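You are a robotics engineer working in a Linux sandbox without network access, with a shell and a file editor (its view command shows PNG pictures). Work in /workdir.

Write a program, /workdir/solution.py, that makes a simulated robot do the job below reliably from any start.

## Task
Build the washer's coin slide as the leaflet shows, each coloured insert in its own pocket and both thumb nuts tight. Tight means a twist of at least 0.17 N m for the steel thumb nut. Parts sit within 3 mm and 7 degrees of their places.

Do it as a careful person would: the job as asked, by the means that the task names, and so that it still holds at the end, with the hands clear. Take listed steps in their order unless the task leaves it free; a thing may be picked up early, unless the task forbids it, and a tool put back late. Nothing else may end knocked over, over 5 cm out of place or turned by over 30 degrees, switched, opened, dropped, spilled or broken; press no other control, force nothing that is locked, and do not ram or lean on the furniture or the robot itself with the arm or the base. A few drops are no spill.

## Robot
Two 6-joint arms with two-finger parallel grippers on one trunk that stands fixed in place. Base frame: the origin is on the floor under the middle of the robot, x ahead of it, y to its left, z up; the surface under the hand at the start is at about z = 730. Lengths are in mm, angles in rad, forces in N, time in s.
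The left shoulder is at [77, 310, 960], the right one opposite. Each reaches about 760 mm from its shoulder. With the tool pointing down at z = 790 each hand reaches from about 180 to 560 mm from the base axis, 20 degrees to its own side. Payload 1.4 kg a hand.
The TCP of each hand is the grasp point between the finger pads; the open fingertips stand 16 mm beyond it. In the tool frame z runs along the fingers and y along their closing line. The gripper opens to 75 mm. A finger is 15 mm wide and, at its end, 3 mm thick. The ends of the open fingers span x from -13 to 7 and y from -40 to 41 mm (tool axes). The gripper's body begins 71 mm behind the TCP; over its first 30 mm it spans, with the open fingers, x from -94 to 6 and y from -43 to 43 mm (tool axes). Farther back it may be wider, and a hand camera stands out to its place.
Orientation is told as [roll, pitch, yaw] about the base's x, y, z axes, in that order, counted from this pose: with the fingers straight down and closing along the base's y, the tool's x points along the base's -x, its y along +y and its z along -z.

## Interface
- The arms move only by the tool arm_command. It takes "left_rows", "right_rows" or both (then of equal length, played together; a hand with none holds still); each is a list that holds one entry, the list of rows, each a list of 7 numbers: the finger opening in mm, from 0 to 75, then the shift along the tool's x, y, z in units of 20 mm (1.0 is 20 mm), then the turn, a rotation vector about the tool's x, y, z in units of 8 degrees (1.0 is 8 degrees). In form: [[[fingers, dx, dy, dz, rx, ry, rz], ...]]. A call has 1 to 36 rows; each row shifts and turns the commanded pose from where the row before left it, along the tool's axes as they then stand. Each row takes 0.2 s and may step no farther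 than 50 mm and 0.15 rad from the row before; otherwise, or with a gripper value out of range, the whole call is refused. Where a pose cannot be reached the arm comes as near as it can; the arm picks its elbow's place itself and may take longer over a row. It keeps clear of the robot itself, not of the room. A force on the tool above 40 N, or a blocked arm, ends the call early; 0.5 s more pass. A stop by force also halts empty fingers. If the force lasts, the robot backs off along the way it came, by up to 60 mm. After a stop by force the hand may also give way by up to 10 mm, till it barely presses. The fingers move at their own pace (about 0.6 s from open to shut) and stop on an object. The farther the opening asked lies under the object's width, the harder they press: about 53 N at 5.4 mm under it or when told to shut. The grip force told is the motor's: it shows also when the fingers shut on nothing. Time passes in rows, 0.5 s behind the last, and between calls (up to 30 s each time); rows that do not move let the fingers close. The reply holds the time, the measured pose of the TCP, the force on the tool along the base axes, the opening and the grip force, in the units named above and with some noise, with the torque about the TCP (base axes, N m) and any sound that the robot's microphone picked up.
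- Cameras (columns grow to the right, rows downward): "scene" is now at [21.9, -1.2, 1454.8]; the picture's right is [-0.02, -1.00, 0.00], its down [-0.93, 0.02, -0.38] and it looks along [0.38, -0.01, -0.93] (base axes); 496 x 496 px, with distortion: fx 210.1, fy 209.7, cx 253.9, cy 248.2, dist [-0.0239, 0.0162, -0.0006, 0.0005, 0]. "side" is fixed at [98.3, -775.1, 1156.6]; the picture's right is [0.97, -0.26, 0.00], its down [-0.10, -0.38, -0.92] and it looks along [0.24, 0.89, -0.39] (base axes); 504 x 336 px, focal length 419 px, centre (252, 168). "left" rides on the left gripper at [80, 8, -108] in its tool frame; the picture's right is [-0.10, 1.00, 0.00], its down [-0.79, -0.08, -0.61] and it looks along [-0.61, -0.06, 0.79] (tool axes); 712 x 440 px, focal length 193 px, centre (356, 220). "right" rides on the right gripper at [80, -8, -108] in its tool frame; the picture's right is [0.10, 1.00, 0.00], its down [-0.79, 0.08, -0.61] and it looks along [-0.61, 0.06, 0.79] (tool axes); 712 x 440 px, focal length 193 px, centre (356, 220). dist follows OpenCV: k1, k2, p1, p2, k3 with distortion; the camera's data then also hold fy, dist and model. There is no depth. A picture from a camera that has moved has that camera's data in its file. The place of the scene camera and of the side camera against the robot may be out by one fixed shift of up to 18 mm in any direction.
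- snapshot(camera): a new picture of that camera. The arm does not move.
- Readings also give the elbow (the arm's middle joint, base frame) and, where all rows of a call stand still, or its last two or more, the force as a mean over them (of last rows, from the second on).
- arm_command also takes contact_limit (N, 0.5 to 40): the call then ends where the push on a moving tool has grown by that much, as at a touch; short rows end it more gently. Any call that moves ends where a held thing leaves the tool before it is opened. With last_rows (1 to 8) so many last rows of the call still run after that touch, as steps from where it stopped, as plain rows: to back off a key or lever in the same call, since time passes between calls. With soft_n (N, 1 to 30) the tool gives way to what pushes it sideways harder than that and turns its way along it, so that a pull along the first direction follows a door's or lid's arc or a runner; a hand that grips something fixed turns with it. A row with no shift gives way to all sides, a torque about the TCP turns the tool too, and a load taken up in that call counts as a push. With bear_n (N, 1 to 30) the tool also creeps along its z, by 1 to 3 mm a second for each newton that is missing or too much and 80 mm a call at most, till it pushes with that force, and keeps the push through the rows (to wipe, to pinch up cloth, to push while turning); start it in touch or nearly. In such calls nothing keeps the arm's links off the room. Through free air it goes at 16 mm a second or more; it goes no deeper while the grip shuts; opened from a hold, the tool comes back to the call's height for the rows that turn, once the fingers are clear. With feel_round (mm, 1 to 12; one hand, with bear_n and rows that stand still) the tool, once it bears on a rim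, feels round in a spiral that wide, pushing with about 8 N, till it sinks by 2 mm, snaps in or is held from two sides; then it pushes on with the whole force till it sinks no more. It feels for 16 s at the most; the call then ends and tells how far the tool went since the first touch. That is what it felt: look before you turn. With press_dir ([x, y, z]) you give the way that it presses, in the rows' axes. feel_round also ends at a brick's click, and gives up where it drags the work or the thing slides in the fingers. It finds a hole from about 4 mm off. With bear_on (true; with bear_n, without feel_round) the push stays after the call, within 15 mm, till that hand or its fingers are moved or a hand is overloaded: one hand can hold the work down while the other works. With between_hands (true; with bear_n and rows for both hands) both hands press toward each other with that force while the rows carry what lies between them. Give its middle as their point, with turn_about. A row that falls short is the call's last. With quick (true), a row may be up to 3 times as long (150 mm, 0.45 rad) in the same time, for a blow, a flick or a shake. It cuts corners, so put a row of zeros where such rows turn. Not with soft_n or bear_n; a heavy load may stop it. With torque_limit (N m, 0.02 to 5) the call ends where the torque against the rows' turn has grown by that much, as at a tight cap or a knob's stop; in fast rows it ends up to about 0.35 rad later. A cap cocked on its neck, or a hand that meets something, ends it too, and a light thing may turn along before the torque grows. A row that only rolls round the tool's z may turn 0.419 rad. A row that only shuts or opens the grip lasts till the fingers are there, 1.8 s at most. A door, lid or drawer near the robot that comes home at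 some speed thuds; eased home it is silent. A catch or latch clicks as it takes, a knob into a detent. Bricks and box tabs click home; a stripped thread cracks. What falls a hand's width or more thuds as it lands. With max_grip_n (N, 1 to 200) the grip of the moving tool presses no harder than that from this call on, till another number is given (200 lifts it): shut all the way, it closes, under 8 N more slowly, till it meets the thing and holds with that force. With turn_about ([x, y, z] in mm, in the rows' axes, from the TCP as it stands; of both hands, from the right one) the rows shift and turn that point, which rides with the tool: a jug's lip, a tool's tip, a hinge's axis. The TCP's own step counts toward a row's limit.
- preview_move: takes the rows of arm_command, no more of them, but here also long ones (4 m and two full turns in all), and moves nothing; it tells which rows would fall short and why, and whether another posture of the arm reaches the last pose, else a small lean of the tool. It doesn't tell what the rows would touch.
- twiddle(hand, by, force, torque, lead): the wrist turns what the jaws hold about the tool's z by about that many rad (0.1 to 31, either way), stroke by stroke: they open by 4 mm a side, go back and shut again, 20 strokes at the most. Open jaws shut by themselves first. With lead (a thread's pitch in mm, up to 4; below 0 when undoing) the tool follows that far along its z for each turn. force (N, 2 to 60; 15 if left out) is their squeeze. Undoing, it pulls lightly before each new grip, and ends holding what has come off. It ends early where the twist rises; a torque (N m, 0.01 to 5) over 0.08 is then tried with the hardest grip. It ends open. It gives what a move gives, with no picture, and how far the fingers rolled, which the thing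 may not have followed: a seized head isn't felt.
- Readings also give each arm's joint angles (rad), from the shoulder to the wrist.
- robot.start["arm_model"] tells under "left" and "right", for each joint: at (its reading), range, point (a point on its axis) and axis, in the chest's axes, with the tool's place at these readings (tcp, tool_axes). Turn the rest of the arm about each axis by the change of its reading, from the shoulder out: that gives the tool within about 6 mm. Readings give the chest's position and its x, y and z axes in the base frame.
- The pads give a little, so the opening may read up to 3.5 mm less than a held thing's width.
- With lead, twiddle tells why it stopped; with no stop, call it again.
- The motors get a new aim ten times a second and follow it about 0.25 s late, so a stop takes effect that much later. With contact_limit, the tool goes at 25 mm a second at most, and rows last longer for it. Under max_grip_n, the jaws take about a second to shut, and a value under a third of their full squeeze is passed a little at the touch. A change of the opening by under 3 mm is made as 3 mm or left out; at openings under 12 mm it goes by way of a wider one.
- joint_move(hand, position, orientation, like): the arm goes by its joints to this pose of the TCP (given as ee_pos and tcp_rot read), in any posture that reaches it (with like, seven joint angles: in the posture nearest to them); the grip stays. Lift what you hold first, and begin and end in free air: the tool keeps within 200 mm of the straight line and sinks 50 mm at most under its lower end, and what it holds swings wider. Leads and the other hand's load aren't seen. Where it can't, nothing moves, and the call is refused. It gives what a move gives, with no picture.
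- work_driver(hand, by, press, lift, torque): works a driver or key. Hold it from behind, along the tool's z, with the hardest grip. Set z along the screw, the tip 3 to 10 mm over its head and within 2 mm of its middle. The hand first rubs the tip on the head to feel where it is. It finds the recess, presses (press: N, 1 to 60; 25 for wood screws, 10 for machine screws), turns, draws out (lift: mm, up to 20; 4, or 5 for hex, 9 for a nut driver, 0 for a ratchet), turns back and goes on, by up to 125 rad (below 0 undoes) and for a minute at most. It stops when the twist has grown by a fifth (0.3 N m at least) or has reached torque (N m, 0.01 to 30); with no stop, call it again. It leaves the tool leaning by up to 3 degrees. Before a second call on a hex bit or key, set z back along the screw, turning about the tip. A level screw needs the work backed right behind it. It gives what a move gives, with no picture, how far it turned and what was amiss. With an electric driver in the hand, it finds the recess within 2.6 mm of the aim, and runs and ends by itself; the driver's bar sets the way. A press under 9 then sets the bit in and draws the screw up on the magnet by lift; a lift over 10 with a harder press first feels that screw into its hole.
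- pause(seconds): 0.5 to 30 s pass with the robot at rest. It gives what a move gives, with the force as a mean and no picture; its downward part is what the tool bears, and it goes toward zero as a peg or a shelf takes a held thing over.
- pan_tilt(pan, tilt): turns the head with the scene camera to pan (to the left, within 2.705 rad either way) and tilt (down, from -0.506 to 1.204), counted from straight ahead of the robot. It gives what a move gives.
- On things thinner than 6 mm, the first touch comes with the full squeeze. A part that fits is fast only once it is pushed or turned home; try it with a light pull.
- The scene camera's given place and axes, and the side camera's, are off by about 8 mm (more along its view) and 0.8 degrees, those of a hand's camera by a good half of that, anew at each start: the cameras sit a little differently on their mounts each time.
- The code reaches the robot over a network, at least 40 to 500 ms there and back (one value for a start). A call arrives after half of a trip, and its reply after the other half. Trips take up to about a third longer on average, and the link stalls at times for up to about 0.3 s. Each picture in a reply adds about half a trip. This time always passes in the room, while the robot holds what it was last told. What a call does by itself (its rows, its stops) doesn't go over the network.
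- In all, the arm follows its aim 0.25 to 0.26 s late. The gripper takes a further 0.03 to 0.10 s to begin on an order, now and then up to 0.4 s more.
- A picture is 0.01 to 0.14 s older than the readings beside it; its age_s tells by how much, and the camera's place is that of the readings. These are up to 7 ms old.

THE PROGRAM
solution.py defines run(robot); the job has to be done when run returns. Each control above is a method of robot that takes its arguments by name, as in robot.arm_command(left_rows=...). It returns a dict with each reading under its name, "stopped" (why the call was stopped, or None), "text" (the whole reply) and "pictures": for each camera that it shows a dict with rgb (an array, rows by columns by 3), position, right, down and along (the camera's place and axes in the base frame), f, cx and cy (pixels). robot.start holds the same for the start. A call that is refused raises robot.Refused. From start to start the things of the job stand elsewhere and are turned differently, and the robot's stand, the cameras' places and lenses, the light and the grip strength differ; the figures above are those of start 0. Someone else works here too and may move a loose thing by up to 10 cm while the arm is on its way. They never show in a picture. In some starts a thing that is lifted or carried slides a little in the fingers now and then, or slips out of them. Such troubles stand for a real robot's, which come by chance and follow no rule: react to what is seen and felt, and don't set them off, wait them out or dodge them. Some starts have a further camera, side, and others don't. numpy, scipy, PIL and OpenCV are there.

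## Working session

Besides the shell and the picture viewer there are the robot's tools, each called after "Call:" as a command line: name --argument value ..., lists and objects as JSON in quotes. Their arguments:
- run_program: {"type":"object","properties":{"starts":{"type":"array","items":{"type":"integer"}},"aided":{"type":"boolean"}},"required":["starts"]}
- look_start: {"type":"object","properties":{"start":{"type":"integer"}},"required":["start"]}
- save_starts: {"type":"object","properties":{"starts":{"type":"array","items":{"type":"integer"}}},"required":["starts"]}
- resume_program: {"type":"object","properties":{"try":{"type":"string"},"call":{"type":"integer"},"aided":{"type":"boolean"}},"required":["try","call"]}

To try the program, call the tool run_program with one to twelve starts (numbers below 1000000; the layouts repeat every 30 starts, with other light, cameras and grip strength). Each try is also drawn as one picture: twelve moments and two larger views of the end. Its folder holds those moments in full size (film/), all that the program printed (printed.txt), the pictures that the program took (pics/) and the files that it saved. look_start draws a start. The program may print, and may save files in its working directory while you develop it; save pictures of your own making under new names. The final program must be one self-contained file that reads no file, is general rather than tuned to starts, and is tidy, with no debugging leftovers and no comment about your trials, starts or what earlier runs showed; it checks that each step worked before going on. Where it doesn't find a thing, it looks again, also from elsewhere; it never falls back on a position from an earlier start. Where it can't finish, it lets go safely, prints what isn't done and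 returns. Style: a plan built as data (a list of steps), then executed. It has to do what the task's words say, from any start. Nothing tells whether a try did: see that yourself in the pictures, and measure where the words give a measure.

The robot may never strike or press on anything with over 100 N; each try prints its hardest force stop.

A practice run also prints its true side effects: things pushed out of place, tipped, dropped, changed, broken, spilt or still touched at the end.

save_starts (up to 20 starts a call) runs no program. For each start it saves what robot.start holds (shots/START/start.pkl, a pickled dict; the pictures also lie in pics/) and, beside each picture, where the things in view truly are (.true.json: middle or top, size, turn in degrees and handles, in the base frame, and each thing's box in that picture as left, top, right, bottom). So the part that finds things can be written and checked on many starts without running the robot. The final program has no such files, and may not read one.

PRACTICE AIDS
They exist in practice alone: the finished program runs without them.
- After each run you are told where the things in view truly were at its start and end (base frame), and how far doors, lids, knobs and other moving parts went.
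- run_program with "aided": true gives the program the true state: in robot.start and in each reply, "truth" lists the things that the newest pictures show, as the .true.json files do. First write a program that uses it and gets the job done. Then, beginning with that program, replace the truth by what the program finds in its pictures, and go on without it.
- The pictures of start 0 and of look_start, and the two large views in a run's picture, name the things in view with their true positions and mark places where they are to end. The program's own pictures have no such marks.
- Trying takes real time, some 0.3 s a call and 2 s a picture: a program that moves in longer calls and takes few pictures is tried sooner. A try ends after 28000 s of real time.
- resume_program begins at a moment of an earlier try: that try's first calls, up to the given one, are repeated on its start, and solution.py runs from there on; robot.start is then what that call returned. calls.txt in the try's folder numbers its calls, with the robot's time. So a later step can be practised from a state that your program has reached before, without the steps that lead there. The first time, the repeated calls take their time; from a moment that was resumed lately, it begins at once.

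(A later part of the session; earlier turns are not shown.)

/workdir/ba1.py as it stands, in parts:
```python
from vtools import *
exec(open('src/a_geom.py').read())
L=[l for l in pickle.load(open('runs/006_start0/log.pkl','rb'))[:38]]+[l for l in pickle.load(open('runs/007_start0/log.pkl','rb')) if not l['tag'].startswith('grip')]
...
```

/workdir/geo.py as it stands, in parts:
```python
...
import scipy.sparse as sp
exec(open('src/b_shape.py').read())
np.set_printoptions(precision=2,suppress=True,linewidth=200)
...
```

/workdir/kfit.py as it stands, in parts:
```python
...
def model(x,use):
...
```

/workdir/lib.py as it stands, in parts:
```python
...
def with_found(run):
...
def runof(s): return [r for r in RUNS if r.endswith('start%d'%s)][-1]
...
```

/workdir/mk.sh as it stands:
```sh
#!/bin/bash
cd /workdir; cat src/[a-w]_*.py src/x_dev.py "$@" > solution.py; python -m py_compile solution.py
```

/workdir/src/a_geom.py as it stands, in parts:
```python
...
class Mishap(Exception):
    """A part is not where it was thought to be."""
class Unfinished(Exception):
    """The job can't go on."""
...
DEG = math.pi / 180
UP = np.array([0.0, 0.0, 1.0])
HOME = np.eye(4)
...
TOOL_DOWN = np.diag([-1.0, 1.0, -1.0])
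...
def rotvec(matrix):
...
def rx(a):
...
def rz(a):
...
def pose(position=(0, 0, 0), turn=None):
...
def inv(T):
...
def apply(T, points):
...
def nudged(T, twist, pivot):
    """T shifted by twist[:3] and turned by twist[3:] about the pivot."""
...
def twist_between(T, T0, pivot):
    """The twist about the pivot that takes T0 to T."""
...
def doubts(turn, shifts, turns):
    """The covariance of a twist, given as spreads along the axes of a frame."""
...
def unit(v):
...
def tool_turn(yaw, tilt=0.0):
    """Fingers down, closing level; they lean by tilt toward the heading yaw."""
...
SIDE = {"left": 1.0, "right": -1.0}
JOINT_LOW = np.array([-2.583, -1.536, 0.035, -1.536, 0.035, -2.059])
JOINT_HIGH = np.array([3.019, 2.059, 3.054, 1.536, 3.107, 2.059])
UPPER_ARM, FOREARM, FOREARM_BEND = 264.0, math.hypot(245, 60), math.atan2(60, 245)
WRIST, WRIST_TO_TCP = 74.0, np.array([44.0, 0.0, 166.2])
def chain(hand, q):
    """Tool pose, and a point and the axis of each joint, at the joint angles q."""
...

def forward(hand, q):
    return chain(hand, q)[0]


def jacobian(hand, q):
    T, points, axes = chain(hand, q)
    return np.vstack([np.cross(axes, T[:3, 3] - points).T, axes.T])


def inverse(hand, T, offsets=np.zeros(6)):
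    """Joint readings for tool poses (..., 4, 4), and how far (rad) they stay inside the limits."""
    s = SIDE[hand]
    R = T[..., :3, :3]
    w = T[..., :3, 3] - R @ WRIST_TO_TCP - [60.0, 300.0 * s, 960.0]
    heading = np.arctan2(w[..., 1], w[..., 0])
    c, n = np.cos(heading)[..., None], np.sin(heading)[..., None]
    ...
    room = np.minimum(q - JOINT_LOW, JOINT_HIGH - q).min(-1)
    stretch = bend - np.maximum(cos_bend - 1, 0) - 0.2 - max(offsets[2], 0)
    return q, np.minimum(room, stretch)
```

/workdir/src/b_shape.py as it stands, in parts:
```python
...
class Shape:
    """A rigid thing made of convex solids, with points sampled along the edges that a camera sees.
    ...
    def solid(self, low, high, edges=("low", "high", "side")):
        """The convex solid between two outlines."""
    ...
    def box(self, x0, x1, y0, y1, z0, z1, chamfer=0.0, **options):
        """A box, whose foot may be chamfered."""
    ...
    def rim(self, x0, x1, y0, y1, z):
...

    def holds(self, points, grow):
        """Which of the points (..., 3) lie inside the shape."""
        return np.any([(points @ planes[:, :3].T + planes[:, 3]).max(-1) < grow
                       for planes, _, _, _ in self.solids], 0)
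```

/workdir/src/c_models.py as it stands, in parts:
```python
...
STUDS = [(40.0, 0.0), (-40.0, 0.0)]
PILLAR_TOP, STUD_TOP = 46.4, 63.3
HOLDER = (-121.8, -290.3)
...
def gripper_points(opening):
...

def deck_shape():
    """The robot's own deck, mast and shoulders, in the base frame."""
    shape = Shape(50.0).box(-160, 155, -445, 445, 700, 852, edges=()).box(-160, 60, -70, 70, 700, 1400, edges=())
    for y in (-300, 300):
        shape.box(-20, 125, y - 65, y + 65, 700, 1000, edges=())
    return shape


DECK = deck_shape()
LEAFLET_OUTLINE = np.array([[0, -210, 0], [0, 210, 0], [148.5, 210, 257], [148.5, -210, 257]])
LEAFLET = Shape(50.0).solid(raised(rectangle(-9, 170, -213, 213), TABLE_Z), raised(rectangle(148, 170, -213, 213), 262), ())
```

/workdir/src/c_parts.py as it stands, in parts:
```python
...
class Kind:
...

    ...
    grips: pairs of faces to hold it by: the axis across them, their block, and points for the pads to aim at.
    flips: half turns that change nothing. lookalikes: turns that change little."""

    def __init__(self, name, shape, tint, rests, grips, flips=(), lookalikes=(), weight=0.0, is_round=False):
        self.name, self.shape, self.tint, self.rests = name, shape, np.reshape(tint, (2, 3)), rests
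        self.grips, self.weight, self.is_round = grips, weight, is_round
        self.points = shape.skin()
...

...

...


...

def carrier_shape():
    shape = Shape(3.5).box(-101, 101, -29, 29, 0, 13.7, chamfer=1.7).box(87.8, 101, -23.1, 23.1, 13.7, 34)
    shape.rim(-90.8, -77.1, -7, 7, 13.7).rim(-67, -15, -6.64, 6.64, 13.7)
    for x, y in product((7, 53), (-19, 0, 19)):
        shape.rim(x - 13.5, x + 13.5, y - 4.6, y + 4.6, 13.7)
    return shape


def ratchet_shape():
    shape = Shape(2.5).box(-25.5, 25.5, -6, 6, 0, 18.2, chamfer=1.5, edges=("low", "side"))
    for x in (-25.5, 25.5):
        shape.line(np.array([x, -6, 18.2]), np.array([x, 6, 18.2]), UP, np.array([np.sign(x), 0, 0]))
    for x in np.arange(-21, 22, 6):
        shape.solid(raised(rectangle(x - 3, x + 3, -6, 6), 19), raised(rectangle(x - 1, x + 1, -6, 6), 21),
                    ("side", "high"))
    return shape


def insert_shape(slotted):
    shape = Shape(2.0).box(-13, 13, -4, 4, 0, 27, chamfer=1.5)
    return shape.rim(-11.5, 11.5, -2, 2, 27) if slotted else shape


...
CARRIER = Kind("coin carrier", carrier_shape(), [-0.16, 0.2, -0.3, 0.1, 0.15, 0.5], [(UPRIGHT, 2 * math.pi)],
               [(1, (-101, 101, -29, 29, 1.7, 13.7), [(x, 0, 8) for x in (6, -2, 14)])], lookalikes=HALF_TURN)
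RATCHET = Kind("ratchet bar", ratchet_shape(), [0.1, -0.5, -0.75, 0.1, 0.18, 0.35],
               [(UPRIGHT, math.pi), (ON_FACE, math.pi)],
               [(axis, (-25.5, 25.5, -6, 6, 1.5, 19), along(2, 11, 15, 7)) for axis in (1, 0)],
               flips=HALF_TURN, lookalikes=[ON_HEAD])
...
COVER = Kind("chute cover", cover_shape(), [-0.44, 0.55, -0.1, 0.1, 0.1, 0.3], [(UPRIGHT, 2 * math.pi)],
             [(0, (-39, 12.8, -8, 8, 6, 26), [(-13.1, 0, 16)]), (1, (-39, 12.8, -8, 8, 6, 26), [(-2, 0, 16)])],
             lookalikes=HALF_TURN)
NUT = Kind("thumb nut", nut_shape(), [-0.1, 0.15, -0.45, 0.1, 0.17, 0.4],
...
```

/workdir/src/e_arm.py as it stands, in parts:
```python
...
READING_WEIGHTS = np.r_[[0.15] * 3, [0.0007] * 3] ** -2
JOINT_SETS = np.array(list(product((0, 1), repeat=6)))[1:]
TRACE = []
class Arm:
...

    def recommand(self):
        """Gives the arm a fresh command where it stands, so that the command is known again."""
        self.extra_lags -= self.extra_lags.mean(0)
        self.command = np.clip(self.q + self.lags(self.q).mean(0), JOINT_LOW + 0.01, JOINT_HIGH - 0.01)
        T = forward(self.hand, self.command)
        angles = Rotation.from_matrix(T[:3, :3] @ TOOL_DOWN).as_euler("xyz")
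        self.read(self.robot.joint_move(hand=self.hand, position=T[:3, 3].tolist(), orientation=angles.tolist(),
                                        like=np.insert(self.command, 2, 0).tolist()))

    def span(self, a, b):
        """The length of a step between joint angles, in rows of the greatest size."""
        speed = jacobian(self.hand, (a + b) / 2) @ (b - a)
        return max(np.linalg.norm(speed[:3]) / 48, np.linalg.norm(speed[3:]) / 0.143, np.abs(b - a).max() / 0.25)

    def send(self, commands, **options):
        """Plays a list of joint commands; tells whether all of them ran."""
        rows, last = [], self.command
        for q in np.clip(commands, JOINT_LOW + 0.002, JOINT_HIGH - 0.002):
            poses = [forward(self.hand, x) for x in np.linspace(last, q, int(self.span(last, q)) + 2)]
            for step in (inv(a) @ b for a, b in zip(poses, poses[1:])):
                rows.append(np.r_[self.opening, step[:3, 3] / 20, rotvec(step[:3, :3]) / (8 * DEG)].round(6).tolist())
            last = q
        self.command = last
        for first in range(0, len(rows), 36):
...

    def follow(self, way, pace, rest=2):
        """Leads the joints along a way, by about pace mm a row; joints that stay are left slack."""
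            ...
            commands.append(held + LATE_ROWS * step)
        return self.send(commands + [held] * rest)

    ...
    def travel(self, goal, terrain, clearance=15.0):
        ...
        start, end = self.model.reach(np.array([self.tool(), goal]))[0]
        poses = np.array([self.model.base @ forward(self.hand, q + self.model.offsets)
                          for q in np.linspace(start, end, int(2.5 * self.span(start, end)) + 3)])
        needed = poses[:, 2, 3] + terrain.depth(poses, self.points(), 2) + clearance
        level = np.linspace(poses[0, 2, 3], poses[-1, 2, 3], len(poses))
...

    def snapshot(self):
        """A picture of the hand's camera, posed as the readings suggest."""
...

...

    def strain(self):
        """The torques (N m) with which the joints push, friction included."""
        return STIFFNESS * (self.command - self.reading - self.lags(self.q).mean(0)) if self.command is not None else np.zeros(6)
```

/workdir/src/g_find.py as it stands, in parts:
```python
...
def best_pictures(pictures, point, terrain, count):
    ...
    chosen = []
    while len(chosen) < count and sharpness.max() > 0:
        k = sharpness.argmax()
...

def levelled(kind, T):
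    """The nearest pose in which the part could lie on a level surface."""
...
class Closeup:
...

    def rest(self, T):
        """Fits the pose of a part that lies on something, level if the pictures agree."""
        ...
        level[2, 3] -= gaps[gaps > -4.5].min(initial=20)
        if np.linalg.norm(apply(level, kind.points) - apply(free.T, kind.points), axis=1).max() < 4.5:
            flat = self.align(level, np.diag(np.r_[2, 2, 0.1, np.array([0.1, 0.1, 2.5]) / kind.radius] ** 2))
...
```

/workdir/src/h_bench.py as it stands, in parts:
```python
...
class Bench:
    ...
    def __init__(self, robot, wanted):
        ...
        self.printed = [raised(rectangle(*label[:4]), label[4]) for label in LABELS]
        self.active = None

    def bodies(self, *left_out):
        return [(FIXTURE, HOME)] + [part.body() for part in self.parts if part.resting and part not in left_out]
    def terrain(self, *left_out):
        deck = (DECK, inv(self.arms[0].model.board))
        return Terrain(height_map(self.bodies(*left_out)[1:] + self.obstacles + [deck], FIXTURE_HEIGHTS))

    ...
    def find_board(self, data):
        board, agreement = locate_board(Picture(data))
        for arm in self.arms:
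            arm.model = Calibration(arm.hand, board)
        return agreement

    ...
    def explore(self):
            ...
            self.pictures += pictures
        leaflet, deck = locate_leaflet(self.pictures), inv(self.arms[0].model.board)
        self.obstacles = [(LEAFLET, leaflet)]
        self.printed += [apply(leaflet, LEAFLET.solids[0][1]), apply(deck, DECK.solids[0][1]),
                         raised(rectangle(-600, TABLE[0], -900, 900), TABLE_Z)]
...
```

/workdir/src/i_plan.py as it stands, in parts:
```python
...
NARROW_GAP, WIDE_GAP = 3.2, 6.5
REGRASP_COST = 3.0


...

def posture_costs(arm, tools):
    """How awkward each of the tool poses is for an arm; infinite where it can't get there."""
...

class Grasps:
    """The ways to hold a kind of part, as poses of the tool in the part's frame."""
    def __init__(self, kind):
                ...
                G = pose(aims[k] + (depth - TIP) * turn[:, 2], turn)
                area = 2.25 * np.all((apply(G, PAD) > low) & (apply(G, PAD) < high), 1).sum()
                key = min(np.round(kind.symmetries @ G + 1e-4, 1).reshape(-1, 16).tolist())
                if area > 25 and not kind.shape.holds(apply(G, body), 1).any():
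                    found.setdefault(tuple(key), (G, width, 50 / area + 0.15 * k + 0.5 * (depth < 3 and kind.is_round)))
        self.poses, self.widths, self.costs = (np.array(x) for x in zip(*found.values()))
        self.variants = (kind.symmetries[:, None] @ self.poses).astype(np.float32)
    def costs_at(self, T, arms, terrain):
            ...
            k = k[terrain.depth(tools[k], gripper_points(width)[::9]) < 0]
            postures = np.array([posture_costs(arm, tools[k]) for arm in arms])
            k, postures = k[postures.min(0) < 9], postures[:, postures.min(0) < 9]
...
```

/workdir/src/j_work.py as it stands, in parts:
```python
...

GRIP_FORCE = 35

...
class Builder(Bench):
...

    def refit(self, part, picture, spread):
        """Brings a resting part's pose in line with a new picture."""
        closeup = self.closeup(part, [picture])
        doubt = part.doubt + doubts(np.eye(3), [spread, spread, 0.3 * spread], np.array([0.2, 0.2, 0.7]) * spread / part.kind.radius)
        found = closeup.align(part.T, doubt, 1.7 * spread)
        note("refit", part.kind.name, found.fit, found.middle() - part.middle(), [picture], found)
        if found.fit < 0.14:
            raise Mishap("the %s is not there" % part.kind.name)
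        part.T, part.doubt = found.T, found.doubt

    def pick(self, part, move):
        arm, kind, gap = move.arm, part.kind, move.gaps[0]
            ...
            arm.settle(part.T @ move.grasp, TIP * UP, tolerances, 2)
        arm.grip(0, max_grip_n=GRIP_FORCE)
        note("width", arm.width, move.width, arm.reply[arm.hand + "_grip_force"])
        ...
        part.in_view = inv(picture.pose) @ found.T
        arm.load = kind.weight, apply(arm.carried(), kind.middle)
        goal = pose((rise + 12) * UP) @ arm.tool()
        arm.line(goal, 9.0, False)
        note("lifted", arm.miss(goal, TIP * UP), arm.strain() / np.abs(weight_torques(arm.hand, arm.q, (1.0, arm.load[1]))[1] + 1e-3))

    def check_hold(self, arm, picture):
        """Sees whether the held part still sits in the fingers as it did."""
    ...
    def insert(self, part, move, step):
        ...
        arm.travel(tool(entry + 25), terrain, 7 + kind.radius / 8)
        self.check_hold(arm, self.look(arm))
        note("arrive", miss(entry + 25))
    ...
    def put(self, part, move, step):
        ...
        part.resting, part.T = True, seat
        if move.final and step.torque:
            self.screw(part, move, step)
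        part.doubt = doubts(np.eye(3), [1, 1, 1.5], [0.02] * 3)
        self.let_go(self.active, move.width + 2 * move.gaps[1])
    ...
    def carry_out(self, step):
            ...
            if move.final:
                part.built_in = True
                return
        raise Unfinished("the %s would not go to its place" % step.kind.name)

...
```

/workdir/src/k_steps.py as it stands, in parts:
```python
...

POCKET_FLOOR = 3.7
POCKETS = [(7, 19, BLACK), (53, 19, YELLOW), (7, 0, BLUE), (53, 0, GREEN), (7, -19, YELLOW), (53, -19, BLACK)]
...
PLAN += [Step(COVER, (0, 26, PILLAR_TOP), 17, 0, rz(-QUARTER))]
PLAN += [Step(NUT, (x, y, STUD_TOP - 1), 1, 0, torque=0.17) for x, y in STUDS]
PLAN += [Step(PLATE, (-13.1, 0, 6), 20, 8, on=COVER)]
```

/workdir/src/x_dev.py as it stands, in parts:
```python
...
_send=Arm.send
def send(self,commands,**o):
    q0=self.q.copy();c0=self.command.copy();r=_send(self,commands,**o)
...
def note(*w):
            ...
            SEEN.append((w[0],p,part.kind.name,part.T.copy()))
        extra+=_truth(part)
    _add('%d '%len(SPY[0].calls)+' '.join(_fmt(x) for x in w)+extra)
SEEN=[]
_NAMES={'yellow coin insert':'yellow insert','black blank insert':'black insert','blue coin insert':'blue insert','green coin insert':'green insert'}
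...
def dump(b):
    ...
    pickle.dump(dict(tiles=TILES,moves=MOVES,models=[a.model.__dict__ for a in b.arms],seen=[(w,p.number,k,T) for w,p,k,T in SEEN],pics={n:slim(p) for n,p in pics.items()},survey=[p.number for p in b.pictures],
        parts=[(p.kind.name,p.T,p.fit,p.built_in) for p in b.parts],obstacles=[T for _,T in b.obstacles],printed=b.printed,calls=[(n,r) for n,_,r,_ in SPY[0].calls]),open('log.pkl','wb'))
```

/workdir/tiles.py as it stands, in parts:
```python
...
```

```bash
cd /workdir && cat > t43.py <<'E'
from lib import *
np.set_printoptions(precision=3)
d=pickle.load(open('runs/020_start2/log.pkl','rb'))
t0=0
for m in d['moves']:
    if 305<m['t']<390:
        h=m['hand'];print('%.1f'%m['t'],len(m['cs']),m['rd'],((m['cs'][-1]-m['rd'])*1000).round(),(forward(h,m['cs'][-1])[:3,3]).round(),(forward(h,m['cs'][-1])[:3,3]-forward(h,m['rd'])[:3,3]).round())
E
python t43.py; sed -n 148,162p runs/020_start2/calls.txt
```

```text
305.6 30 [0.622 1.137 0.67  1.285 1.953 1.543] [  7.  28. -24.   8.  12. -18.] [495. -11. 820.] [-1.  1. -8.]
314.3 27 [ 0.52   1.238  0.454  1.432  1.189 -1.442] [ -8.  33. -20.  -4. -13.   9.] [501. -25. 820.] [  2.  -2. -11.]
316.7 9 [ 0.524  1.26   0.422  1.447  1.189 -1.503] [ -0.  11.  25. -16.  -0.  -7.] [499. -22. 817.] [ -2.  -2. -12.]
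325.3 30 [0.621 1.121 0.717 1.236 1.951 1.481] [  9.  18. -16.   1.  12. -16.] [496. -10. 819.] [-1.  2. -5.]
333.7 27 [ 0.521  1.287  0.372  1.484  1.187 -1.501] [ -9.  17.   1. -16. -12.  13.] [502. -24. 819.] [ 2. -2. -8.]
335.5 6 [ 0.521  1.285  0.346  1.494  1.188 -1.52 ] [-10. -14.  19. -10.  -1. -10.] [507. -25. 838.] [ 3. -4.  3.]
337.7 8 [ 0.525  1.287  0.363  1.482  1.199 -1.491] [ -1.  32. -26.  11.  11.   6.] [501. -25. 820.] [ -1.  -3. -10.]
346.1 30 [0.62  1.115 0.77  1.183 1.943 1.491] [  7.  20.  -7. -10.   7. -17.] [496. -10. 805.] [-1.  2. -8.]
354.5 27 [ 0.518  1.284  0.447  1.421  1.197 -1.484] [ -7.  28. -36.   9. -14.   6.] [502. -26. 805.] [ 2. -0. -5.]
357.1 10 [ 0.522  1.229  0.435  1.452  1.189 -1.482] [ -2. -33.   5.  -9. -18.   9.] [503. -18. 856.] [ 3.  4. 16.]
359.4 8 [ 0.522  1.249  0.447  1.424  1.187 -1.484] [ -2.  33. -20.   5. -18.  -0.] [500. -20. 817.] [ -2.   1. -11.]
368.1 30 [0.624 1.142 0.658 1.287 1.96  1.503] [  6.  18.   7. -19.   9. -12.] [496. -11. 818.] [ -1.   1. -11.]
376.8 27 [ 0.52   1.24   0.461  1.429  1.181 -1.48 ] [-12.  29. -12.  -9. -14.   7.] [502. -25. 818.] [  3.  -3. -11.]
379.0 8 [ 0.524  1.247  0.457  1.427  1.196 -1.511] [ -3.  28.  -3.   1.   6. -12.] [500. -25. 813.] [ -1.  -3. -13.]
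387.6 30 [0.622 1.129 0.714 1.234 1.948 1.481] [  8.  28. -17.  -6.   7. -23.] [496.  -9. 811.] [-1.  3. -9.]
148 305.7 s snapshot
149 307.9 s arm_command
150 314.3 s arm_command
151 316.7 s arm_command
152 318.2 s arm_command
153 325.3 s arm_command
154 325.4 s snapshot
155 327.1 s arm_command
156 333.7 s arm_command
157 335.5 s arm_command
158 337.7 s arm_command
159 339.3 s arm_command
160 346.1 s arm_command
161 346.2 s snapshot
162 347.9 s arm_command
```

```bash
cd /workdir && cat > ed.py <<'E'
def sub(f,*pairs):
    p='/workdir/src/'+f;s=open(p).read()
    for a,b in zip(pairs[::2],pairs[1::2]):
        assert s.count(a)==1,(f,s.count(a),a)
        s=s.replace(a,b)
    open(p,'w').write(s)
def between(f,a,b,new):
    """replace from a up to (not including) b; b None = end"""
    p='/workdir/src/'+f;s=open(p).read();assert s.count(a)==1,(f,a);i=s.index(a);j=len(s) if b is None else s.index(b,i+1)
    open(p,'w').write(s[:i]+new+s[j:])
E
python - <<'E'
from ed import *
between('a_geom.py','def forward(hand, q):','def jacobian','''def forward(hand, q):
    """Tool poses at joint angles (..., 6)."""
    s, (heading, lift, elbow, cuff, swing, roll) = SIDE[hand], np.reshape(q, (-1, 6)).T
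    slopes = np.array([lift, lift + elbow - FOREARM_BEND, lift + elbow + cuff])
    out, up = ([UPPER_ARM, FOREARM, WRIST] @ f(slopes) for f in (np.sin, np.cos))
    T = np.tile(HOME, (len(out), 1, 1))
    if len(T):
        T[:, :3, :3] = (Rotation.from_euler("ZYX", np.c_[-s * heading, slopes[2], -s * swing])
                        * Rotation.from_rotvec(np.outer(roll, [0, 1, 0]))).as_matrix() @ rx(s * math.pi / 2)
    wrist = np.c_[60 + (20 + out) * np.cos(heading), s * (300 - (20 + out) * np.sin(heading)), 960 + up]
    T[:, :3, 3] = wrist + T[:, :3, :3] @ WRIST_TO_TCP
    return T.reshape(np.shape(q)[:-1] + (4, 4))


''')
sub('a_geom.py',"stretch = bend - np.maximum(cos_bend - 1, 0) - 0.2 - max(offsets[2], 0)","stretch = 0.7 * (bend - np.maximum(cos_bend - 1, 0) - 0.2 - max(offsets[2], 0))")
between('c_models.py','def deck_shape():','DECK = ','''def deck_shape():
    """The robot's own deck, mast and shoulders, in the base frame."""
    shape = Shape(50.0).box(-160, 155, -445, 445, 790, 851, edges=()).box(-160, 60, -70, 70, 700, 1400, edges=())
    for y in (-300, 300):
        shape.box(-20, 95, y - 60, y + 60, 851, 940, edges=()).box(-20, 118, y - 65, y + 65, 940, 1000, edges=())
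    return shape


def meets_body(tools, opening, margin):
    """Which of the tool poses, given in the base frame, bring the gripper within a margin of the robot's body."""
    points, met = gripper_points(round(opening))[:, :3], tools[:, 0, 3] < 330
    met[met] = DECK.holds(points @ tools[met, :3, :3].swapaxes(1, 2) + tools[met, None, :3, 3], margin).any(-1)
    return met


''')
sub('c_models.py',"PILLAR_TOP, STUD_TOP = 46.4, 63.3","PILLAR_TOP, STUD_TOP = 46.2, 63.5")
between('b_shape.py','    def holds(self',None,'''    def holds(self, points, grow):
        """Which of the points (..., 3) lie inside the shape."""
        held = np.zeros(points.shape[:-1], bool)
        for planes, corners, _, _ in self.solids:
            near = points[..., 0] < corners[:, 0].max() + abs(grow)
            held[near] |= (points[near] @ planes[:, :3].T + planes[:, 3]).max(-1) < grow
        return held
''')
between('c_parts.py','def carrier_shape():','def insert_shape','''def carrier_shape():
    shape = Shape(3.5).box(-101, 101, -29, 29, 0, 12.8, chamfer=1.5).box(87.8, 101, -23.1, 23.1, 12.8, 33.6)
    shape.rim(-90.8, -77.1, -7, 7, 12.8).rim(-67, -15, -6.64, 6.64, 12.8)
    for x, y in product((7, 53), (-19, 0, 19)):
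        shape.rim(x - 13.5, x + 13.5, y - 4.6, y + 4.6, 12.8)
    return shape


def ratchet_shape():
    """Of the teeth's ridges, only the outer two stand out in a picture."""
    shape = Shape(2.5).box(-25.5, 25.5, -6, 6, 0, 18, chamfer=1.5, edges=("low", "side"))
    for side, (x, z) in product((-1, 1), ((25.5, 18), (21, 21))):
        shape.line(np.array([side * x, -6, z]), np.array([side * x, 6, z]), UP, np.array([side, 0, 0]))
    for x in range(-21, 22, 6):
        ends = [np.array([[x - 3, y, 18], [x, y, 21], [x + 3, y, 18]], float) for y in (-6, 6)]
        shape.solid(*ends, ())
        for end, k in product(ends, (0, 2)):
            shape.line(end[k], end[1], unit([0, end[0, 1], 0]), unit([k - 1, 0, 1]))
    return shape


''')
sub('c_parts.py','''    flips: half turns that change nothing. lookalikes: turns that change little."""

    def __init__(self, name, shape, tint, rests, grips, flips=(), lookalikes=(), weight=0.0, is_round=False):''',
'''    flips: half turns that change nothing. lookalikes: turns that change little.
    weight: in N, where it counts, with the x of the point of balance."""

    def __init__(self, name, shape, tint, rests, grips, flips=(), lookalikes=(), weight=(0, 0), is_round=False):''',
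"self.grips, self.weight, self.is_round = grips, weight, is_round","self.grips, (self.weight, self.balance), self.is_round = grips, weight, is_round",
"[(1, (-101, 101, -29, 29, 1.7, 13.7), [(x, 0, 8) for x in (6, -2, 14)])], lookalikes=HALF_TURN)",
"[(1, (-101, 101, -29, 29, 1.5, 12.8), [(x, 0, 6) for x in (10, 14, 6, 18, 2)])], lookalikes=HALF_TURN,\n               weight=(1.9, 12))",
"""[(-2, 0, 16)])],
             lookalikes=HALF_TURN)""","""[(-2, 0, 16)])],
             lookalikes=HALF_TURN, weight=(1.3, -2))""",
"(-25.5, 25.5, -6, 6, 1.5, 19)","(-25.5, 25.5, -6, 6, 1.5, 18.5)")
sub('i_plan.py','''                area = 2.25 * np.all((apply(G, PAD) > low) & (apply(G, PAD) < high), 1).sum()
''','''                touch = apply(G, PAD)[np.all((apply(G, PAD) > low) & (apply(G, PAD) < high), 1)]
''','''                if area > 25 and not kind.shape.holds(apply(G, body), 1).any():
                    found.setdefault(tuple(key), (G, width, 50 / area + 0.15 * k + 0.5 * (depth < 3 and kind.is_round)))
''','''                if len(touch) > 11 and not kind.shape.holds(apply(G, body), 1).any():
                    lever = np.cross(touch.mean(0) - [kind.balance, 0, 0], y)[2]
                    cost = 22 / len(touch) + (0.1 * kind.weight * abs(lever) if kind.weight else 0.15 * k)
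                    found.setdefault(tuple(key), (G, width, cost + 0.5 * (depth < 3 and kind.is_round)))
''')
between('i_plan.py','def posture_costs','class Grasps','''def posture_costs(arm, tools, opening):
    """How awkward each of the tool poses is for an arm; infinite where it can't get there."""
    (q, room), (q_above, room_above) = arm.model.reach(tools), arm.model.reach(pose(35 * UP) @ tools)
    room = np.min([room, room_above + 0.03, 1.4 - q[:, 0], 2.97 - q[:, 2]], 0)
    costs, good = np.full(len(tools), np.inf), room > 0.06
    good[good] = ~meets_body(forward(arm.hand, q[good]), opening, BODY_MARGIN + 1)
    costs[good] = (np.maximum(0.4 - room[good], 0) / 0.22) ** 2
    costs[good] += meets_body(forward(arm.hand, q_above[good]), opening + 7, BODY_MARGIN + 5)
    return costs


''')
sub('i_plan.py',"posture_costs(arm, tools[k])","posture_costs(arm, tools[k], width + 2 * NARROW_GAP)")
sub('e_arm.py',"JOINT_SETS =","BODY_MARGIN = 11.0\nJOINT_SETS =")
between('e_arm.py','    def recommand','    def span','''    def recommand(self):
        """Gives the arm a fresh command where it stands, so that the command is known again."""
        self.extra_lags -= self.extra_lags.mean(0)
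        self.command = self.allowed(self.q + self.lags(self.q).mean(0))
        T = forward(self.hand, self.command)
        angles = Rotation.from_matrix(T[:3, :3] @ TOOL_DOWN).as_euler("xyz")
        try:
            self.read(self.robot.joint_move(hand=self.hand, position=T[:3, 3].tolist(), orientation=angles.tolist(),
                                            like=np.insert(self.command, 2, 0).tolist()))
        except self.robot.Refused:
            self.command = self.reading

    def allowed(self, q):
        """A command near q that the robot will follow: within the joints' limits and clear of its own body."""
        T = forward(self.hand, q)
        if meets_body(T[None], max(self.opening, self.width), BODY_MARGIN)[0]:
            ways_out = np.array([pose(size * way) @ T for size in range(2, 42, 2) for way in (np.eye(3)[0], UP)])
            q = inverse(self.hand, ways_out[meets_body(ways_out, max(self.opening, self.width), BODY_MARGIN).argmin()])[0]
        return np.clip(q, JOINT_LOW + 0.005, JOINT_HIGH - 0.005)

''')
between('e_arm.py','    def send(self','        self.command = last','''    def send(self, commands, grip=None, **options):
        """Plays a list of joint commands, after a change of grip if one is given; tells whether all of them ran."""
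        rows, last = [], self.command
        if grip is not None:
            rows, self.opening = [[grip] + [0] * 6], grip
        for q in map(self.allowed, commands):
            poses = forward(self.hand, np.linspace(last, q, int(self.span(last, q)) + 2))
            for step in (inv(a) @ b for a, b in zip(poses, poses[1:])):
                rows.append(np.r_[self.opening, step[:3, 3] / 20, rotvec(step[:3, :3]) / (8 * DEG)].round(6).tolist())
            last = q
''')
sub('e_arm.py',"def follow(self, way, pace, rest=2):","def follow(self, way, pace, rest=2, **options):","return self.send(commands + [held] * rest)","return self.send(commands + [held] * rest, **options)",
'''        poses = np.array([self.model.base @ forward(self.hand, q + self.model.offsets)
                          for q in np.linspace(start, end, int(2.5 * self.span(start, end)) + 3)])
''','''        way = np.linspace(start, end, int(2.5 * self.span(start, end)) + 3)
        poses = self.model.base @ forward(self.hand, way + self.model.offsets)
''')
between('e_arm.py','\n    def strain',None,'')
sub('e_arm.py','    def snapshot(self):','''    def swing(self, goal, centre, angle, **options):
        """Turns the tool about an upright axis, by about the angle, so that it ends at the goal."""
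        start = nudged(goal, np.r_[0, 0, 0, -angle * UP], centre)
        offset = twist_between(self.tool(), start, centre)
        way = [nudged(nudged(start, (1 - s) * offset, centre), np.r_[0, 0, 0, s * angle * UP], centre)
               for s in np.linspace(0, 1, int(abs(angle) / 0.1) + 2)[1:]]
        return self.follow([self.model.aim(T, self.load) for T in way], 46.0, **options)

    def snapshot(self):''')
sub('g_find.py',"sharpness.max() > 0","sharpness.max(initial=0) > 0")
sub('h_bench.py',"        deck = (DECK, inv(self.arms[0].model.board))\n","        deck = (DECK, self.base @ pose([4, 0, 2]))\n",
"        self.active = None\n\n    def bodies","        self.active, self.base = None, HOME\n\n    def bodies",
'''        for arm in self.arms:
            arm.model = Calibration(arm.hand, board)
''','''        self.base = inv(board)
        for arm in self.arms:
            arm.model = Calibration(arm.hand, board)
''','''        leaflet, deck = locate_leaflet(self.pictures), inv(self.arms[0].model.board)
''','''        self.base = pose(sum(arm.model.errors[:3] for arm in self.arms) * [1 / 3, 1 / 2, 0]) @ self.base
        leaflet = locate_leaflet(self.pictures)
''',"apply(deck, DECK","apply(self.base, DECK")
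E
grep -n "def send" -A3 src/x_dev.py
```

```text
19:def send(self,commands,**o):
20-    q0=self.q.copy();c0=self.command.copy();r=_send(self,commands,**o)
21-    MOVES.append(dict(hand=self.hand,q0=q0,c0=c0,cs=np.array(commands),q=self.q.copy(),ok=r,t=self.reply['t'],load=self.load,rd=self.reading.copy()));return r
22-Arm.send=send
```

```bash
cd /workdir && awk '$1>=222' runs/020_start12/notes.txt | grep -E "MOVE|hover|down|seated|placed|closed|width" | cut -c1-110; python tiles.py 020_start12 93 140 hold closed refit
```

```text
222 placed [0.1 0.2 -0.1|-1.0 0.1 0.1]
222 MOVE return spring left [-34 196 9] True 0.91 15.00 [-0.13 -0.00 -0.99] [-0.13 -0.00 -0.99]
230 width 15.00 15.00 35.00
231 closed 0.33 [0.01 -0.07 0.05] [0.00 0.00 -0.00] #95(0.66) T[-2 -0 -0.4] tilt0
236 hover [0.5 -1.0 -1.8|1.8 0.1 -0.1]
240 hover [-0.2 -0.7 0.6|0.8 0.6 -0.1]
243 hover [0.2 0.2 0.7|1.1 0.5 -0.1]
245 down [-0.4 0.4 7.0|0.9 0.1 0.4]
247 seated [-0.4 -0.4 -1.8|-0.2 0.4 0.1]
250 placed [0.1 -0.8 0.7|-0.1 0.0 -0.6]
250 MOVE return spring left [46 293 7] True 0.57 15.00 [0.00 -0.00 -1.00] [-0.00 -0.00 -1.00]
257 width 15.00 15.00 35.70
258 closed 0.41 [0.02 -0.05 0.27] [0.00 -0.00 0.00] #105(0.75) T[-3 -1 0.5] tilt0
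263 hover [0.7 0.1 -1.2|0.2 -0.1 0.1]
265 hover [0.0 0.1 -1.1|0.2 -0.1 0.9]
267 down [0.8 0.1 7.0|-0.1 -0.7 0.3]
269 seated [-0.4 0.1 0.8|-0.0 -0.1 -0.1]
272 placed [0.4 -0.2 0.2|-0.0 0.0 -0.6]
272 MOVE black insert left [105 15 13] True 0.35 8.00 [-0.26 0.00 -0.97] [-0.26 0.00 -0.97]
279 width 7.20 8.00 47.70
280 closed 0.50 [0.01 -0.06 0.09] [0.00 0.00 -0.00] #114(0.74) T[-1 1 0.4] tilt1
285 hover [-1.4 0.5 -3.8|0.2 0.3 0.1]
289 hover [0.2 -0.2 0.9|-0.1 -0.2 0.6]
291 down [1.6 -1.2 0.8|-0.4 -0.7 0.1]
293 hover [-0.5 0.6 -1.6|0.1 0.0 0.1]
295 down [0.1 0.3 6.4|-0.2 -0.5 0.1]
297 seated [-0.0 0.8 -2.5|0.1 0.4 -0.1]
300 placed [-0.0 -0.6 1.0|0.2 0.1 -0.5]
300 MOVE yellow insert right [94 -209 14] True 0.28 8.00 [-0.13 0.00 -0.99] [-0.13 -0.00 -0.99]
309 width 7.20 8.00 49.30
310 closed 0.36 [0.00 -0.01 0.11] [0.00 0.00 -0.00] #125(0.74) T[-1 1 0.4] tilt0
315 hover [0.1 -0.4 -0.9|0.0 -0.1 0.0]
317 down [1.6 0.9 0.7|0.4 -0.6 -0.2]
319 hover [-0.4 0.3 -0.5|0.3 0.1 -0.1]
321 down [0.4 0.2 6.3|0.4 -0.4 -0.0]
323 seated [0.3 0.1 -0.6|-0.0 0.2 -0.1]
326 placed [-0.3 0.1 0.8|0.3 0.0 0.5]
326 MOVE blue insert right [-160 -296 13] True 1.04 8.00 [0.00 0.00 -1.00] [0.00 -0.00 -1.00]
335 width 7.20 8.00 48.20
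336 closed 0.00 [0.00 -0.00 0.00] [0.00 0.00 0.00] #136(0.54) T[0 1 0.5] tilt0
341 hover [1.3 2.5 -0.3|0.4 -0.2 0.0]
345 hover [-0.5 -0.6 0.3|-0.3 0.3 1.0]
347 down [0.3 -0.0 8.1|0.2 -0.3 -0.0]
349 seated [-0.5 -0.7 -0.8|-0.2 0.2 0.1]
352 placed [0.2 0.2 0.1|0.0 0.0 -0.1]
352 MOVE green insert right [-206 -342 14] False 4.35 26.00 [0.50 -0.00 -0.87] [0.50 -0.00 -0.87]
```

View /workdir/v/a.png

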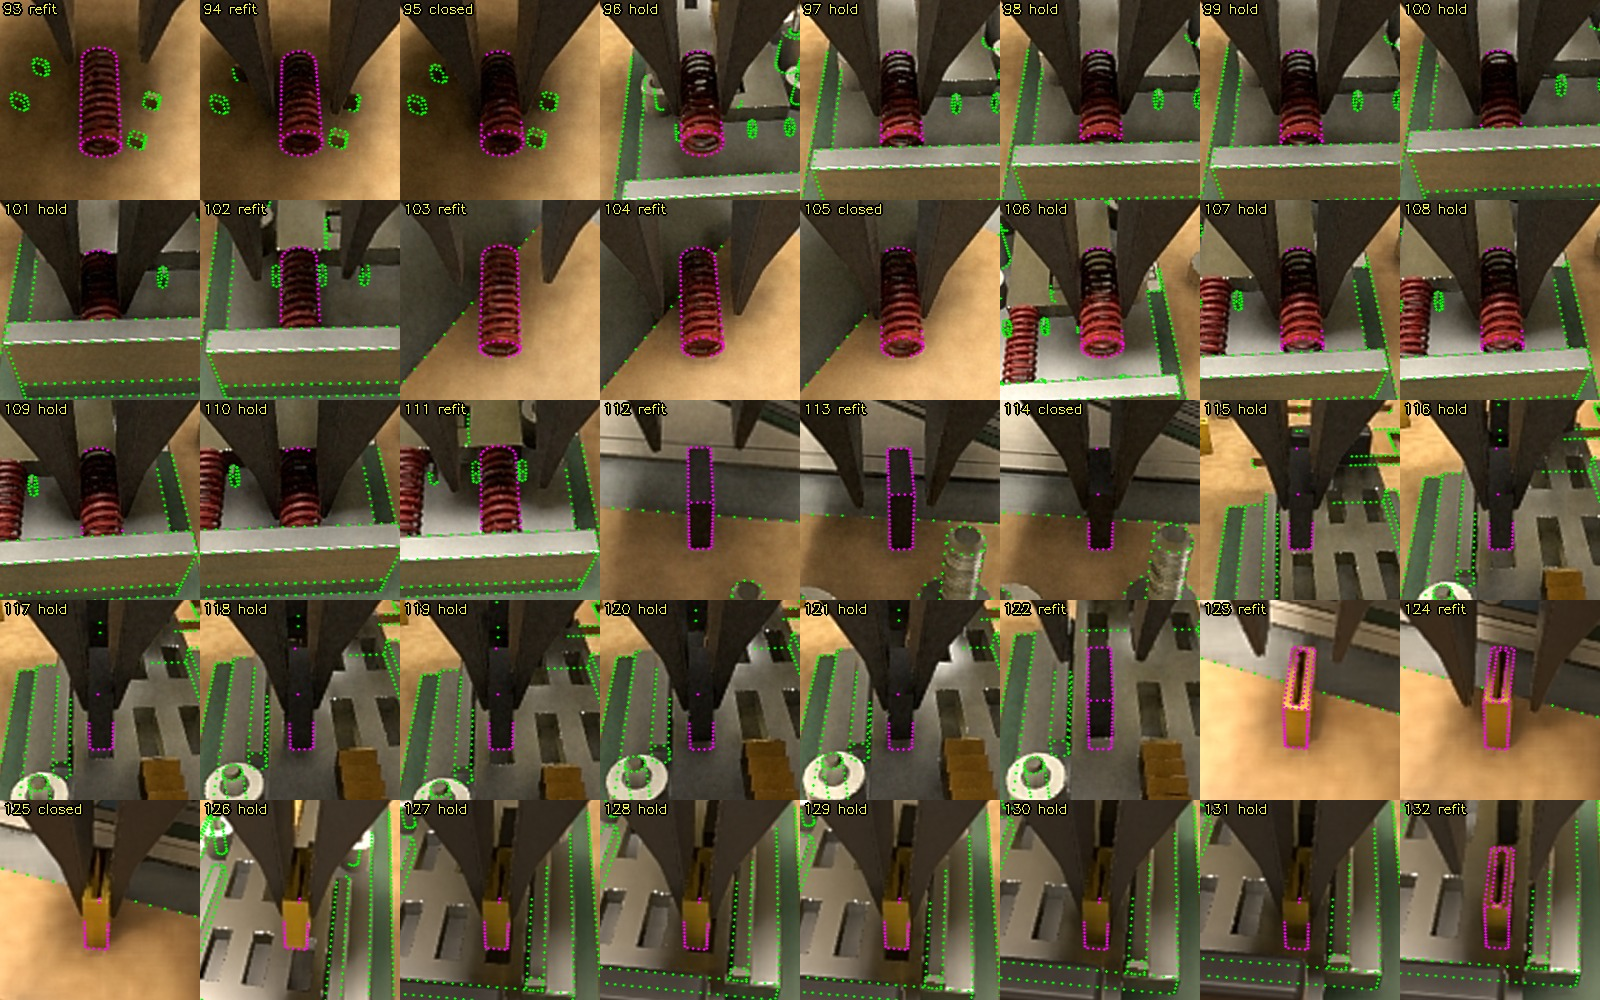

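```bash
cd /workdir && python - <<'E'
from ed import *
sub('g_find.py','''    def rest(self, T):''','''    def track(self, T, doubt, wide):
        """Fits a part that should be at T, unless it fits clearly better somewhere within a wider doubt."""
        near, root, pivot, start = self.align(T, doubt), np.linalg.cholesky(wide), apply(T, self.kind.middle), T
        for share in (1.0, 0.4):
            score = self.scorer(start, share * max(2.0, self.kind.radius / 25), self.outlines(start))
            step = climb(lambda v: score(v @ root.T) - 0.005 * (v * v).sum(1), np.full(6, share), 8, 120)[0]
            start = nudged(start, root @ step, pivot)
        far = max((self.align(T, wide, start=x) for x in (T, start)), key=lambda p: p.fit - 0.015 * apart(p, T))
        note("  track", near.fit, far.fit, twist_between(far.T, T, pivot))
        return far if far.fit > 1.2 * near.fit + 0.04 + 0.015 * min(apart(far, T), 8) else near

    def rest(self, T):''','''def levelled(kind, T):''','''def apart(part, T):
    """How far a part's points lie, at the most, from where they would be at the pose T."""
    points = part.kind.points[::5]
    others = (T @ part.kind.symmetries)[:, None, :3]
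    return np.linalg.norm((others[..., :3] @ points[..., None])[..., 0] + others[..., 3] - apply(part.T, points),
                          axis=2).max(1).min() if not part.kind.is_round else (
        np.linalg.norm(part.middle() - apply(T, part.kind.middle))
        + part.kind.radius * np.linalg.norm(others[:, 0, :, 2] - part.T[:3, 2], axis=1).min())


def levelled(kind, T):''',"if np.linalg.norm(apply(level, kind.points) - apply(free.T, kind.points), axis=1).max() < 4.5:","if apart(free, level) < 5:")
between('g_find.py','def apart(part, T):','def levelled','''def offset_from(part, T):
    """The distance and the angle by which a part lies off a pose."""
    kind = part.kind
    turns = (inv(part.T) @ T @ kind.symmetries)[:, :3, :3]
    cosines = turns[:, 2, 2] if kind.is_round else (np.trace(turns, axis1=1, axis2=2) - 1) / 2
    return np.linalg.norm(part.middle() - apply(T, kind.middle)), math.acos(np.clip(cosines.max(), -1, 1))


def apart(part, T):
    distance, angle = offset_from(part, T)
    return distance + 0.8 * part.kind.radius * angle


''')
open('src/i_plan.py','a').write('''

def plan_strokes(nut, arms, terrain):
    """The arm to turn a nut with, the tool's pose against the nut as each stroke begins, and the stroke's angle.

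    The first of the arms is preferred."""
    step, options = 5 * DEG, []
    for (rank, arm), tilt in product(enumerate(arms), np.arange(-0.3, 1.0, 0.15)):
        grasps = np.array([pose(11 * UP, tool_turn(-k * step, tilt)) @ pose([2, 0, -11]) for k in range(72)])
        tools = pose([*nut.T[:2, 3], NUT_SEAT]) @ grasps
        worst = posture_costs(arm, tools, NUT_OPENING) + 0.5 * (terrain.depth(tools, gripper_points(NUT_OPENING), 1) > 0)
        worst[terrain.depth(tools, gripper_points(NUT_OPENING)) > 0] = np.inf
        for count in range(1, 41):
            worst = np.maximum(worst, np.roll(worst, -1))
            cost = 40 / count + worst.min() + 0.3 * rank + 0.3 * abs(tilt - 0.2)
            options.append((cost, arm, grasps[worst.argmin()], count * step))
    cost, *best = min(options, key=lambda option: option[0])
    if not np.isfinite(cost):
        raise Unfinished("neither hand has room to turn the thumb nut")
    return best
''')
sub('i_plan.py',"REGRASP_COST = 3.0","REGRASP_COST = 3.0\nNUT_OPENING, NUT_SEAT, NUT_PITCH = 37.0, PILLAR_TOP + 6, 1.0")
between('j_work.py','    def refit(self','    def pick(self','''    def refit(self, part, picture, spread):
        """Brings a resting part's pose in line with a new picture."""
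        sliding = doubts(np.eye(3), [1, 1, 0.3], np.array([0.2, 0.2, 0.7]) / part.kind.radius)
        found = self.closeup(part, [picture]).track(part.T, part.doubt + spread ** 2 * sliding, part.doubt + 12 * sliding)
        note("refit", part.kind.name, found.fit, found.middle() - part.middle(), [picture], found)
        if found.fit < 0.17:
            raise Mishap("the %s is not there" % part.kind.name)
        part.T, part.doubt = found.T, found.doubt

''')
sub('j_work.py',"arm.grip(0, max_grip_n=GRIP_FORCE)","arm.grip(0, max_grip_n=FIRM_GRIP if kind.weight else GRIP)","GRIP_FORCE = 35","GRIP, FIRM_GRIP = 35, 60",
"arm.load = kind.weight, apply(arm.carried(), kind.middle)","arm.load = kind.weight, apply(arm.carried(), [kind.balance, 0, 6])",
", arm.strain() / np.abs(weight_torques(arm.hand, arm.q, (1.0, arm.load[1]))[1] + 1e-3))",")")
between('j_work.py','    def check_hold','    def insert','''    def check_hold(self, arm):
        """Looks where the hand is, and whether the held part has slid in the fingers."""
        picture = self.look(arm)
        part, axes = arm.held, arm.tool()[:3, :3]
        part.T = picture.pose @ part.in_view
        found = self.closeup(part, [picture]).track(part.T, doubts(axes, [0.15, 0.1, 0.15], [0.002, 0.004, 0.002]),
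                                                    doubts(axes, [3, 0.3, 3], [0.006, 0.12, 0.006]))
        note("hold", found.fit, [picture], found)
        if apart(found, part.T) > 0.8:
            note("SLID", twist_between(found.T, part.T, part.middle()))
            part.T, part.in_view = found.T, inv(picture.pose) @ found.T

''')
s=open('src/j_work.py').read().replace("self.check_hold(arm, self.look(arm))","self.check_hold(arm)");open('src/j_work.py','w').write(s)
sub('j_work.py','''        if move.final and step.torque:
            self.screw(part, move, step)
''','','''                part.built_in = True
                return
''','''                part.built_in = True
                return self.tighten(part, step.torque) if step.torque else None
''')
between('j_work.py','    def swing(self',None,'''    def sight_nut(self, nut, arm):
        """Sees how far down its stud a nut is."""
        picture = self.look(arm)
        closeup, doubt = self.closeup(nut, [picture]), doubts(np.eye(3), [0.3, 0.3, 1], [0.01] * 3)
        found = max((closeup.align(pose([*nut.T[:2, 3], z]), doubt, 1.2) for z in np.arange(NUT_SEAT, STUD_TOP, 1.2)),
                    key=lambda p: p.fit)
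        note("nut", found.fit, found.T[:3, 3] - [*nut.T[:2, 3], 52], [picture], found)
        if found.fit > 0.25:
            nut.T = pose([*nut.T[:2, 3], found.T[2, 3]])

    def tighten(self, nut, torque):
        """Turns a nut down its stud, stroke by stroke, till it takes the torque."""
        terrain = self.terrain(nut)
        arm, grasp, angle = plan_strokes(nut, sorted(self.arms, key=lambda a: a is not self.active), terrain)
        note("STROKES", arm.hand, angle / DEG, grasp[2, :3])
        nut.T, axis = pose(nut.T[:3, 3]), nut.middle()
        self.use(arm)
        arm.recommand()
        arm.opening = NUT_OPENING
        arm.travel(pose(25 * UP) @ nut.T @ grasp, self.terrain(), 7)
        self.sight_nut(nut, arm)
        arm.line(nut.T @ grasp)
        bias, forces = np.zeros(3), [12, 12, 20, 30] + [45, 200, 200] * int(axis[0] < 0)
        for stroke in range(int(9 * 2 * math.pi / angle)):
            arm.settle(nut.T @ grasp, TIP * UP, np.array([3, 3, 3, 0.06, 0.06, 0.2]), 2)
            end = nut.T @ pose(-NUT_PITCH * angle / (2 * math.pi) * UP, rz(-angle)) @ grasp
            arm.swing(end, axis, -angle, grip=0, max_grip_n=forces[0])
            twist = -arm.reply[arm.hand + "_ft_torque"][2]
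            note("stroke", forces[0], arm.reply[arm.hand + "_grip_force"], arm.width, twist, arm.miss(end, TIP * UP), [v for k, v in arm.reply.items() if "sound" in k or "hear" in k])
            nut.T[2, 3] = max(nut.T[2, 3] - NUT_PITCH * angle / (2 * math.pi), NUT_SEAT)
            if twist > 0.17 or stroke % 3 == 2:
                self.sight_nut(nut, arm)
            if twist > 0.17:
                forces.pop(0)
                arm.follow([arm.q], 8.0)
                if not forces:
                    break
            arm.swing(pose(bias) @ nut.T @ grasp, axis, angle, grip=NUT_OPENING)
            miss = arm.miss(nut.T @ grasp, TIP * UP)
            note("back", miss)
            bias = np.clip(bias + 0.5 * miss[:3], -8, 8)
        self.let_go(arm, NUT_OPENING)
''')
sub('k_steps.py',"POCKET_FLOOR = 3.7","POCKET_FLOOR = 3.0","Step(NUT, (x, y, STUD_TOP - 1), 1, 0, torque=0.17)","Step(NUT, (x, y, STUD_TOP - 5.5), 5.5, 0, torque=0.17)","(-13.1, 0, 6), 20, 8","(-13.1, 0, 10), 16, 6")
sub('x_dev.py',"calls=[(n,r) for n,_,r,_ in SPY[0].calls]","calls=[(n,r) for n,_,r,_ in SPY[0].calls],times=[c[3] for c in SPY[0].calls],truths=TRUTHS","SEEN=[]\n","SEEN=[];TRUTHS={}\n","        extra+=_truth(part)\n","        extra+=_truth(part)\n        if pics: TRUTHS[pics[-1].number]=SPY[0].truth\n")
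E
cat > exp_a.py <<'E'

WANT=[COVER,CARRIER,PLATE,BLUE,GREEN,SPRING,SPRING,YELLOW,YELLOW,RATCHET,BLACK,BLACK]+[ROLLER]*4+[NUT,NUT]
def run(robot):
    import traceback
    robot=Spy(robot);SPY.append(robot);t0=time.process_time();t1=time.time()
    b=Builder(robot,WANT)
    try:
        b.explore()
        note('missing',[k.name for k in b.missing()])
        for k in STEPS:
            try: b.carry_out(PLAN[k])
            except Unfinished as e: note('UNFINISHED',e);print(e)
        b.park(b.active)
    except Exception: note(traceback.format_exc()[-900:]);print(NOTES[-1][-200:])
    dump(b)
    print('cpu',round(time.process_time()-t0),'real',round(time.time()-t1))
E
echo "STEPS=[4,14,15,16]" > steps.py; ./mk.sh exp_a.py steps.py; cat > t44.py <<'E'
from lib import *
q=np.array([.3,.2,1.7,1.2,1.4,.5])
for h in SIDE: print(np.abs(forward(h,q)-chain(h,q)[0]).max())
for s in (2,12,13,8,6,4):
    b=with_found(runof(s));b.base=inv(b.arms[0].model.board);b.parts=[Part(COVER,PLAN[14].place),Part(CARRIER,PLAN[4].place)];T=b.terrain()
    for x in (40,-40):
        t=time.time();a,g,an=plan_strokes(Part(NUT,pose([x,0,58])),b.arms,T);print(s,x,a.hand,round(an/DEG),g[2,:3],round(time.time()-t,1))
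E
python t44.py
```

```text
1.1368683772161603e-13
1.1368683772161603e-13
2 40 left 120 [-0.56  0.   -0.83] 0.1
2 -40 left 200 [-0.15  0.   -0.99] 0.1
12 40 left 200 [ 0.  0. -1.] 0.1
12 -40 left 195 [-0.15  0.   -0.99] 0.1
13 40 right 80 [-0.68  0.   -0.73] 0.1
13 -40 left 115 [-0.68  0.   -0.73] 0.1
8 40 left 100 [-0.56  0.   -0.83] 0.1
8 -40 left 190 [-0.15  0.   -0.99] 0.1
6 40 left 75 [-0.68  0.   -0.73] 0.1
6 -40 left 130 [-0.56  0.   -0.83] 0.1
4 40 left 80 [-0.68  0.   -0.73] 0.1
4 -40 left 140 [-0.56  0.   -0.83] 0.1
```

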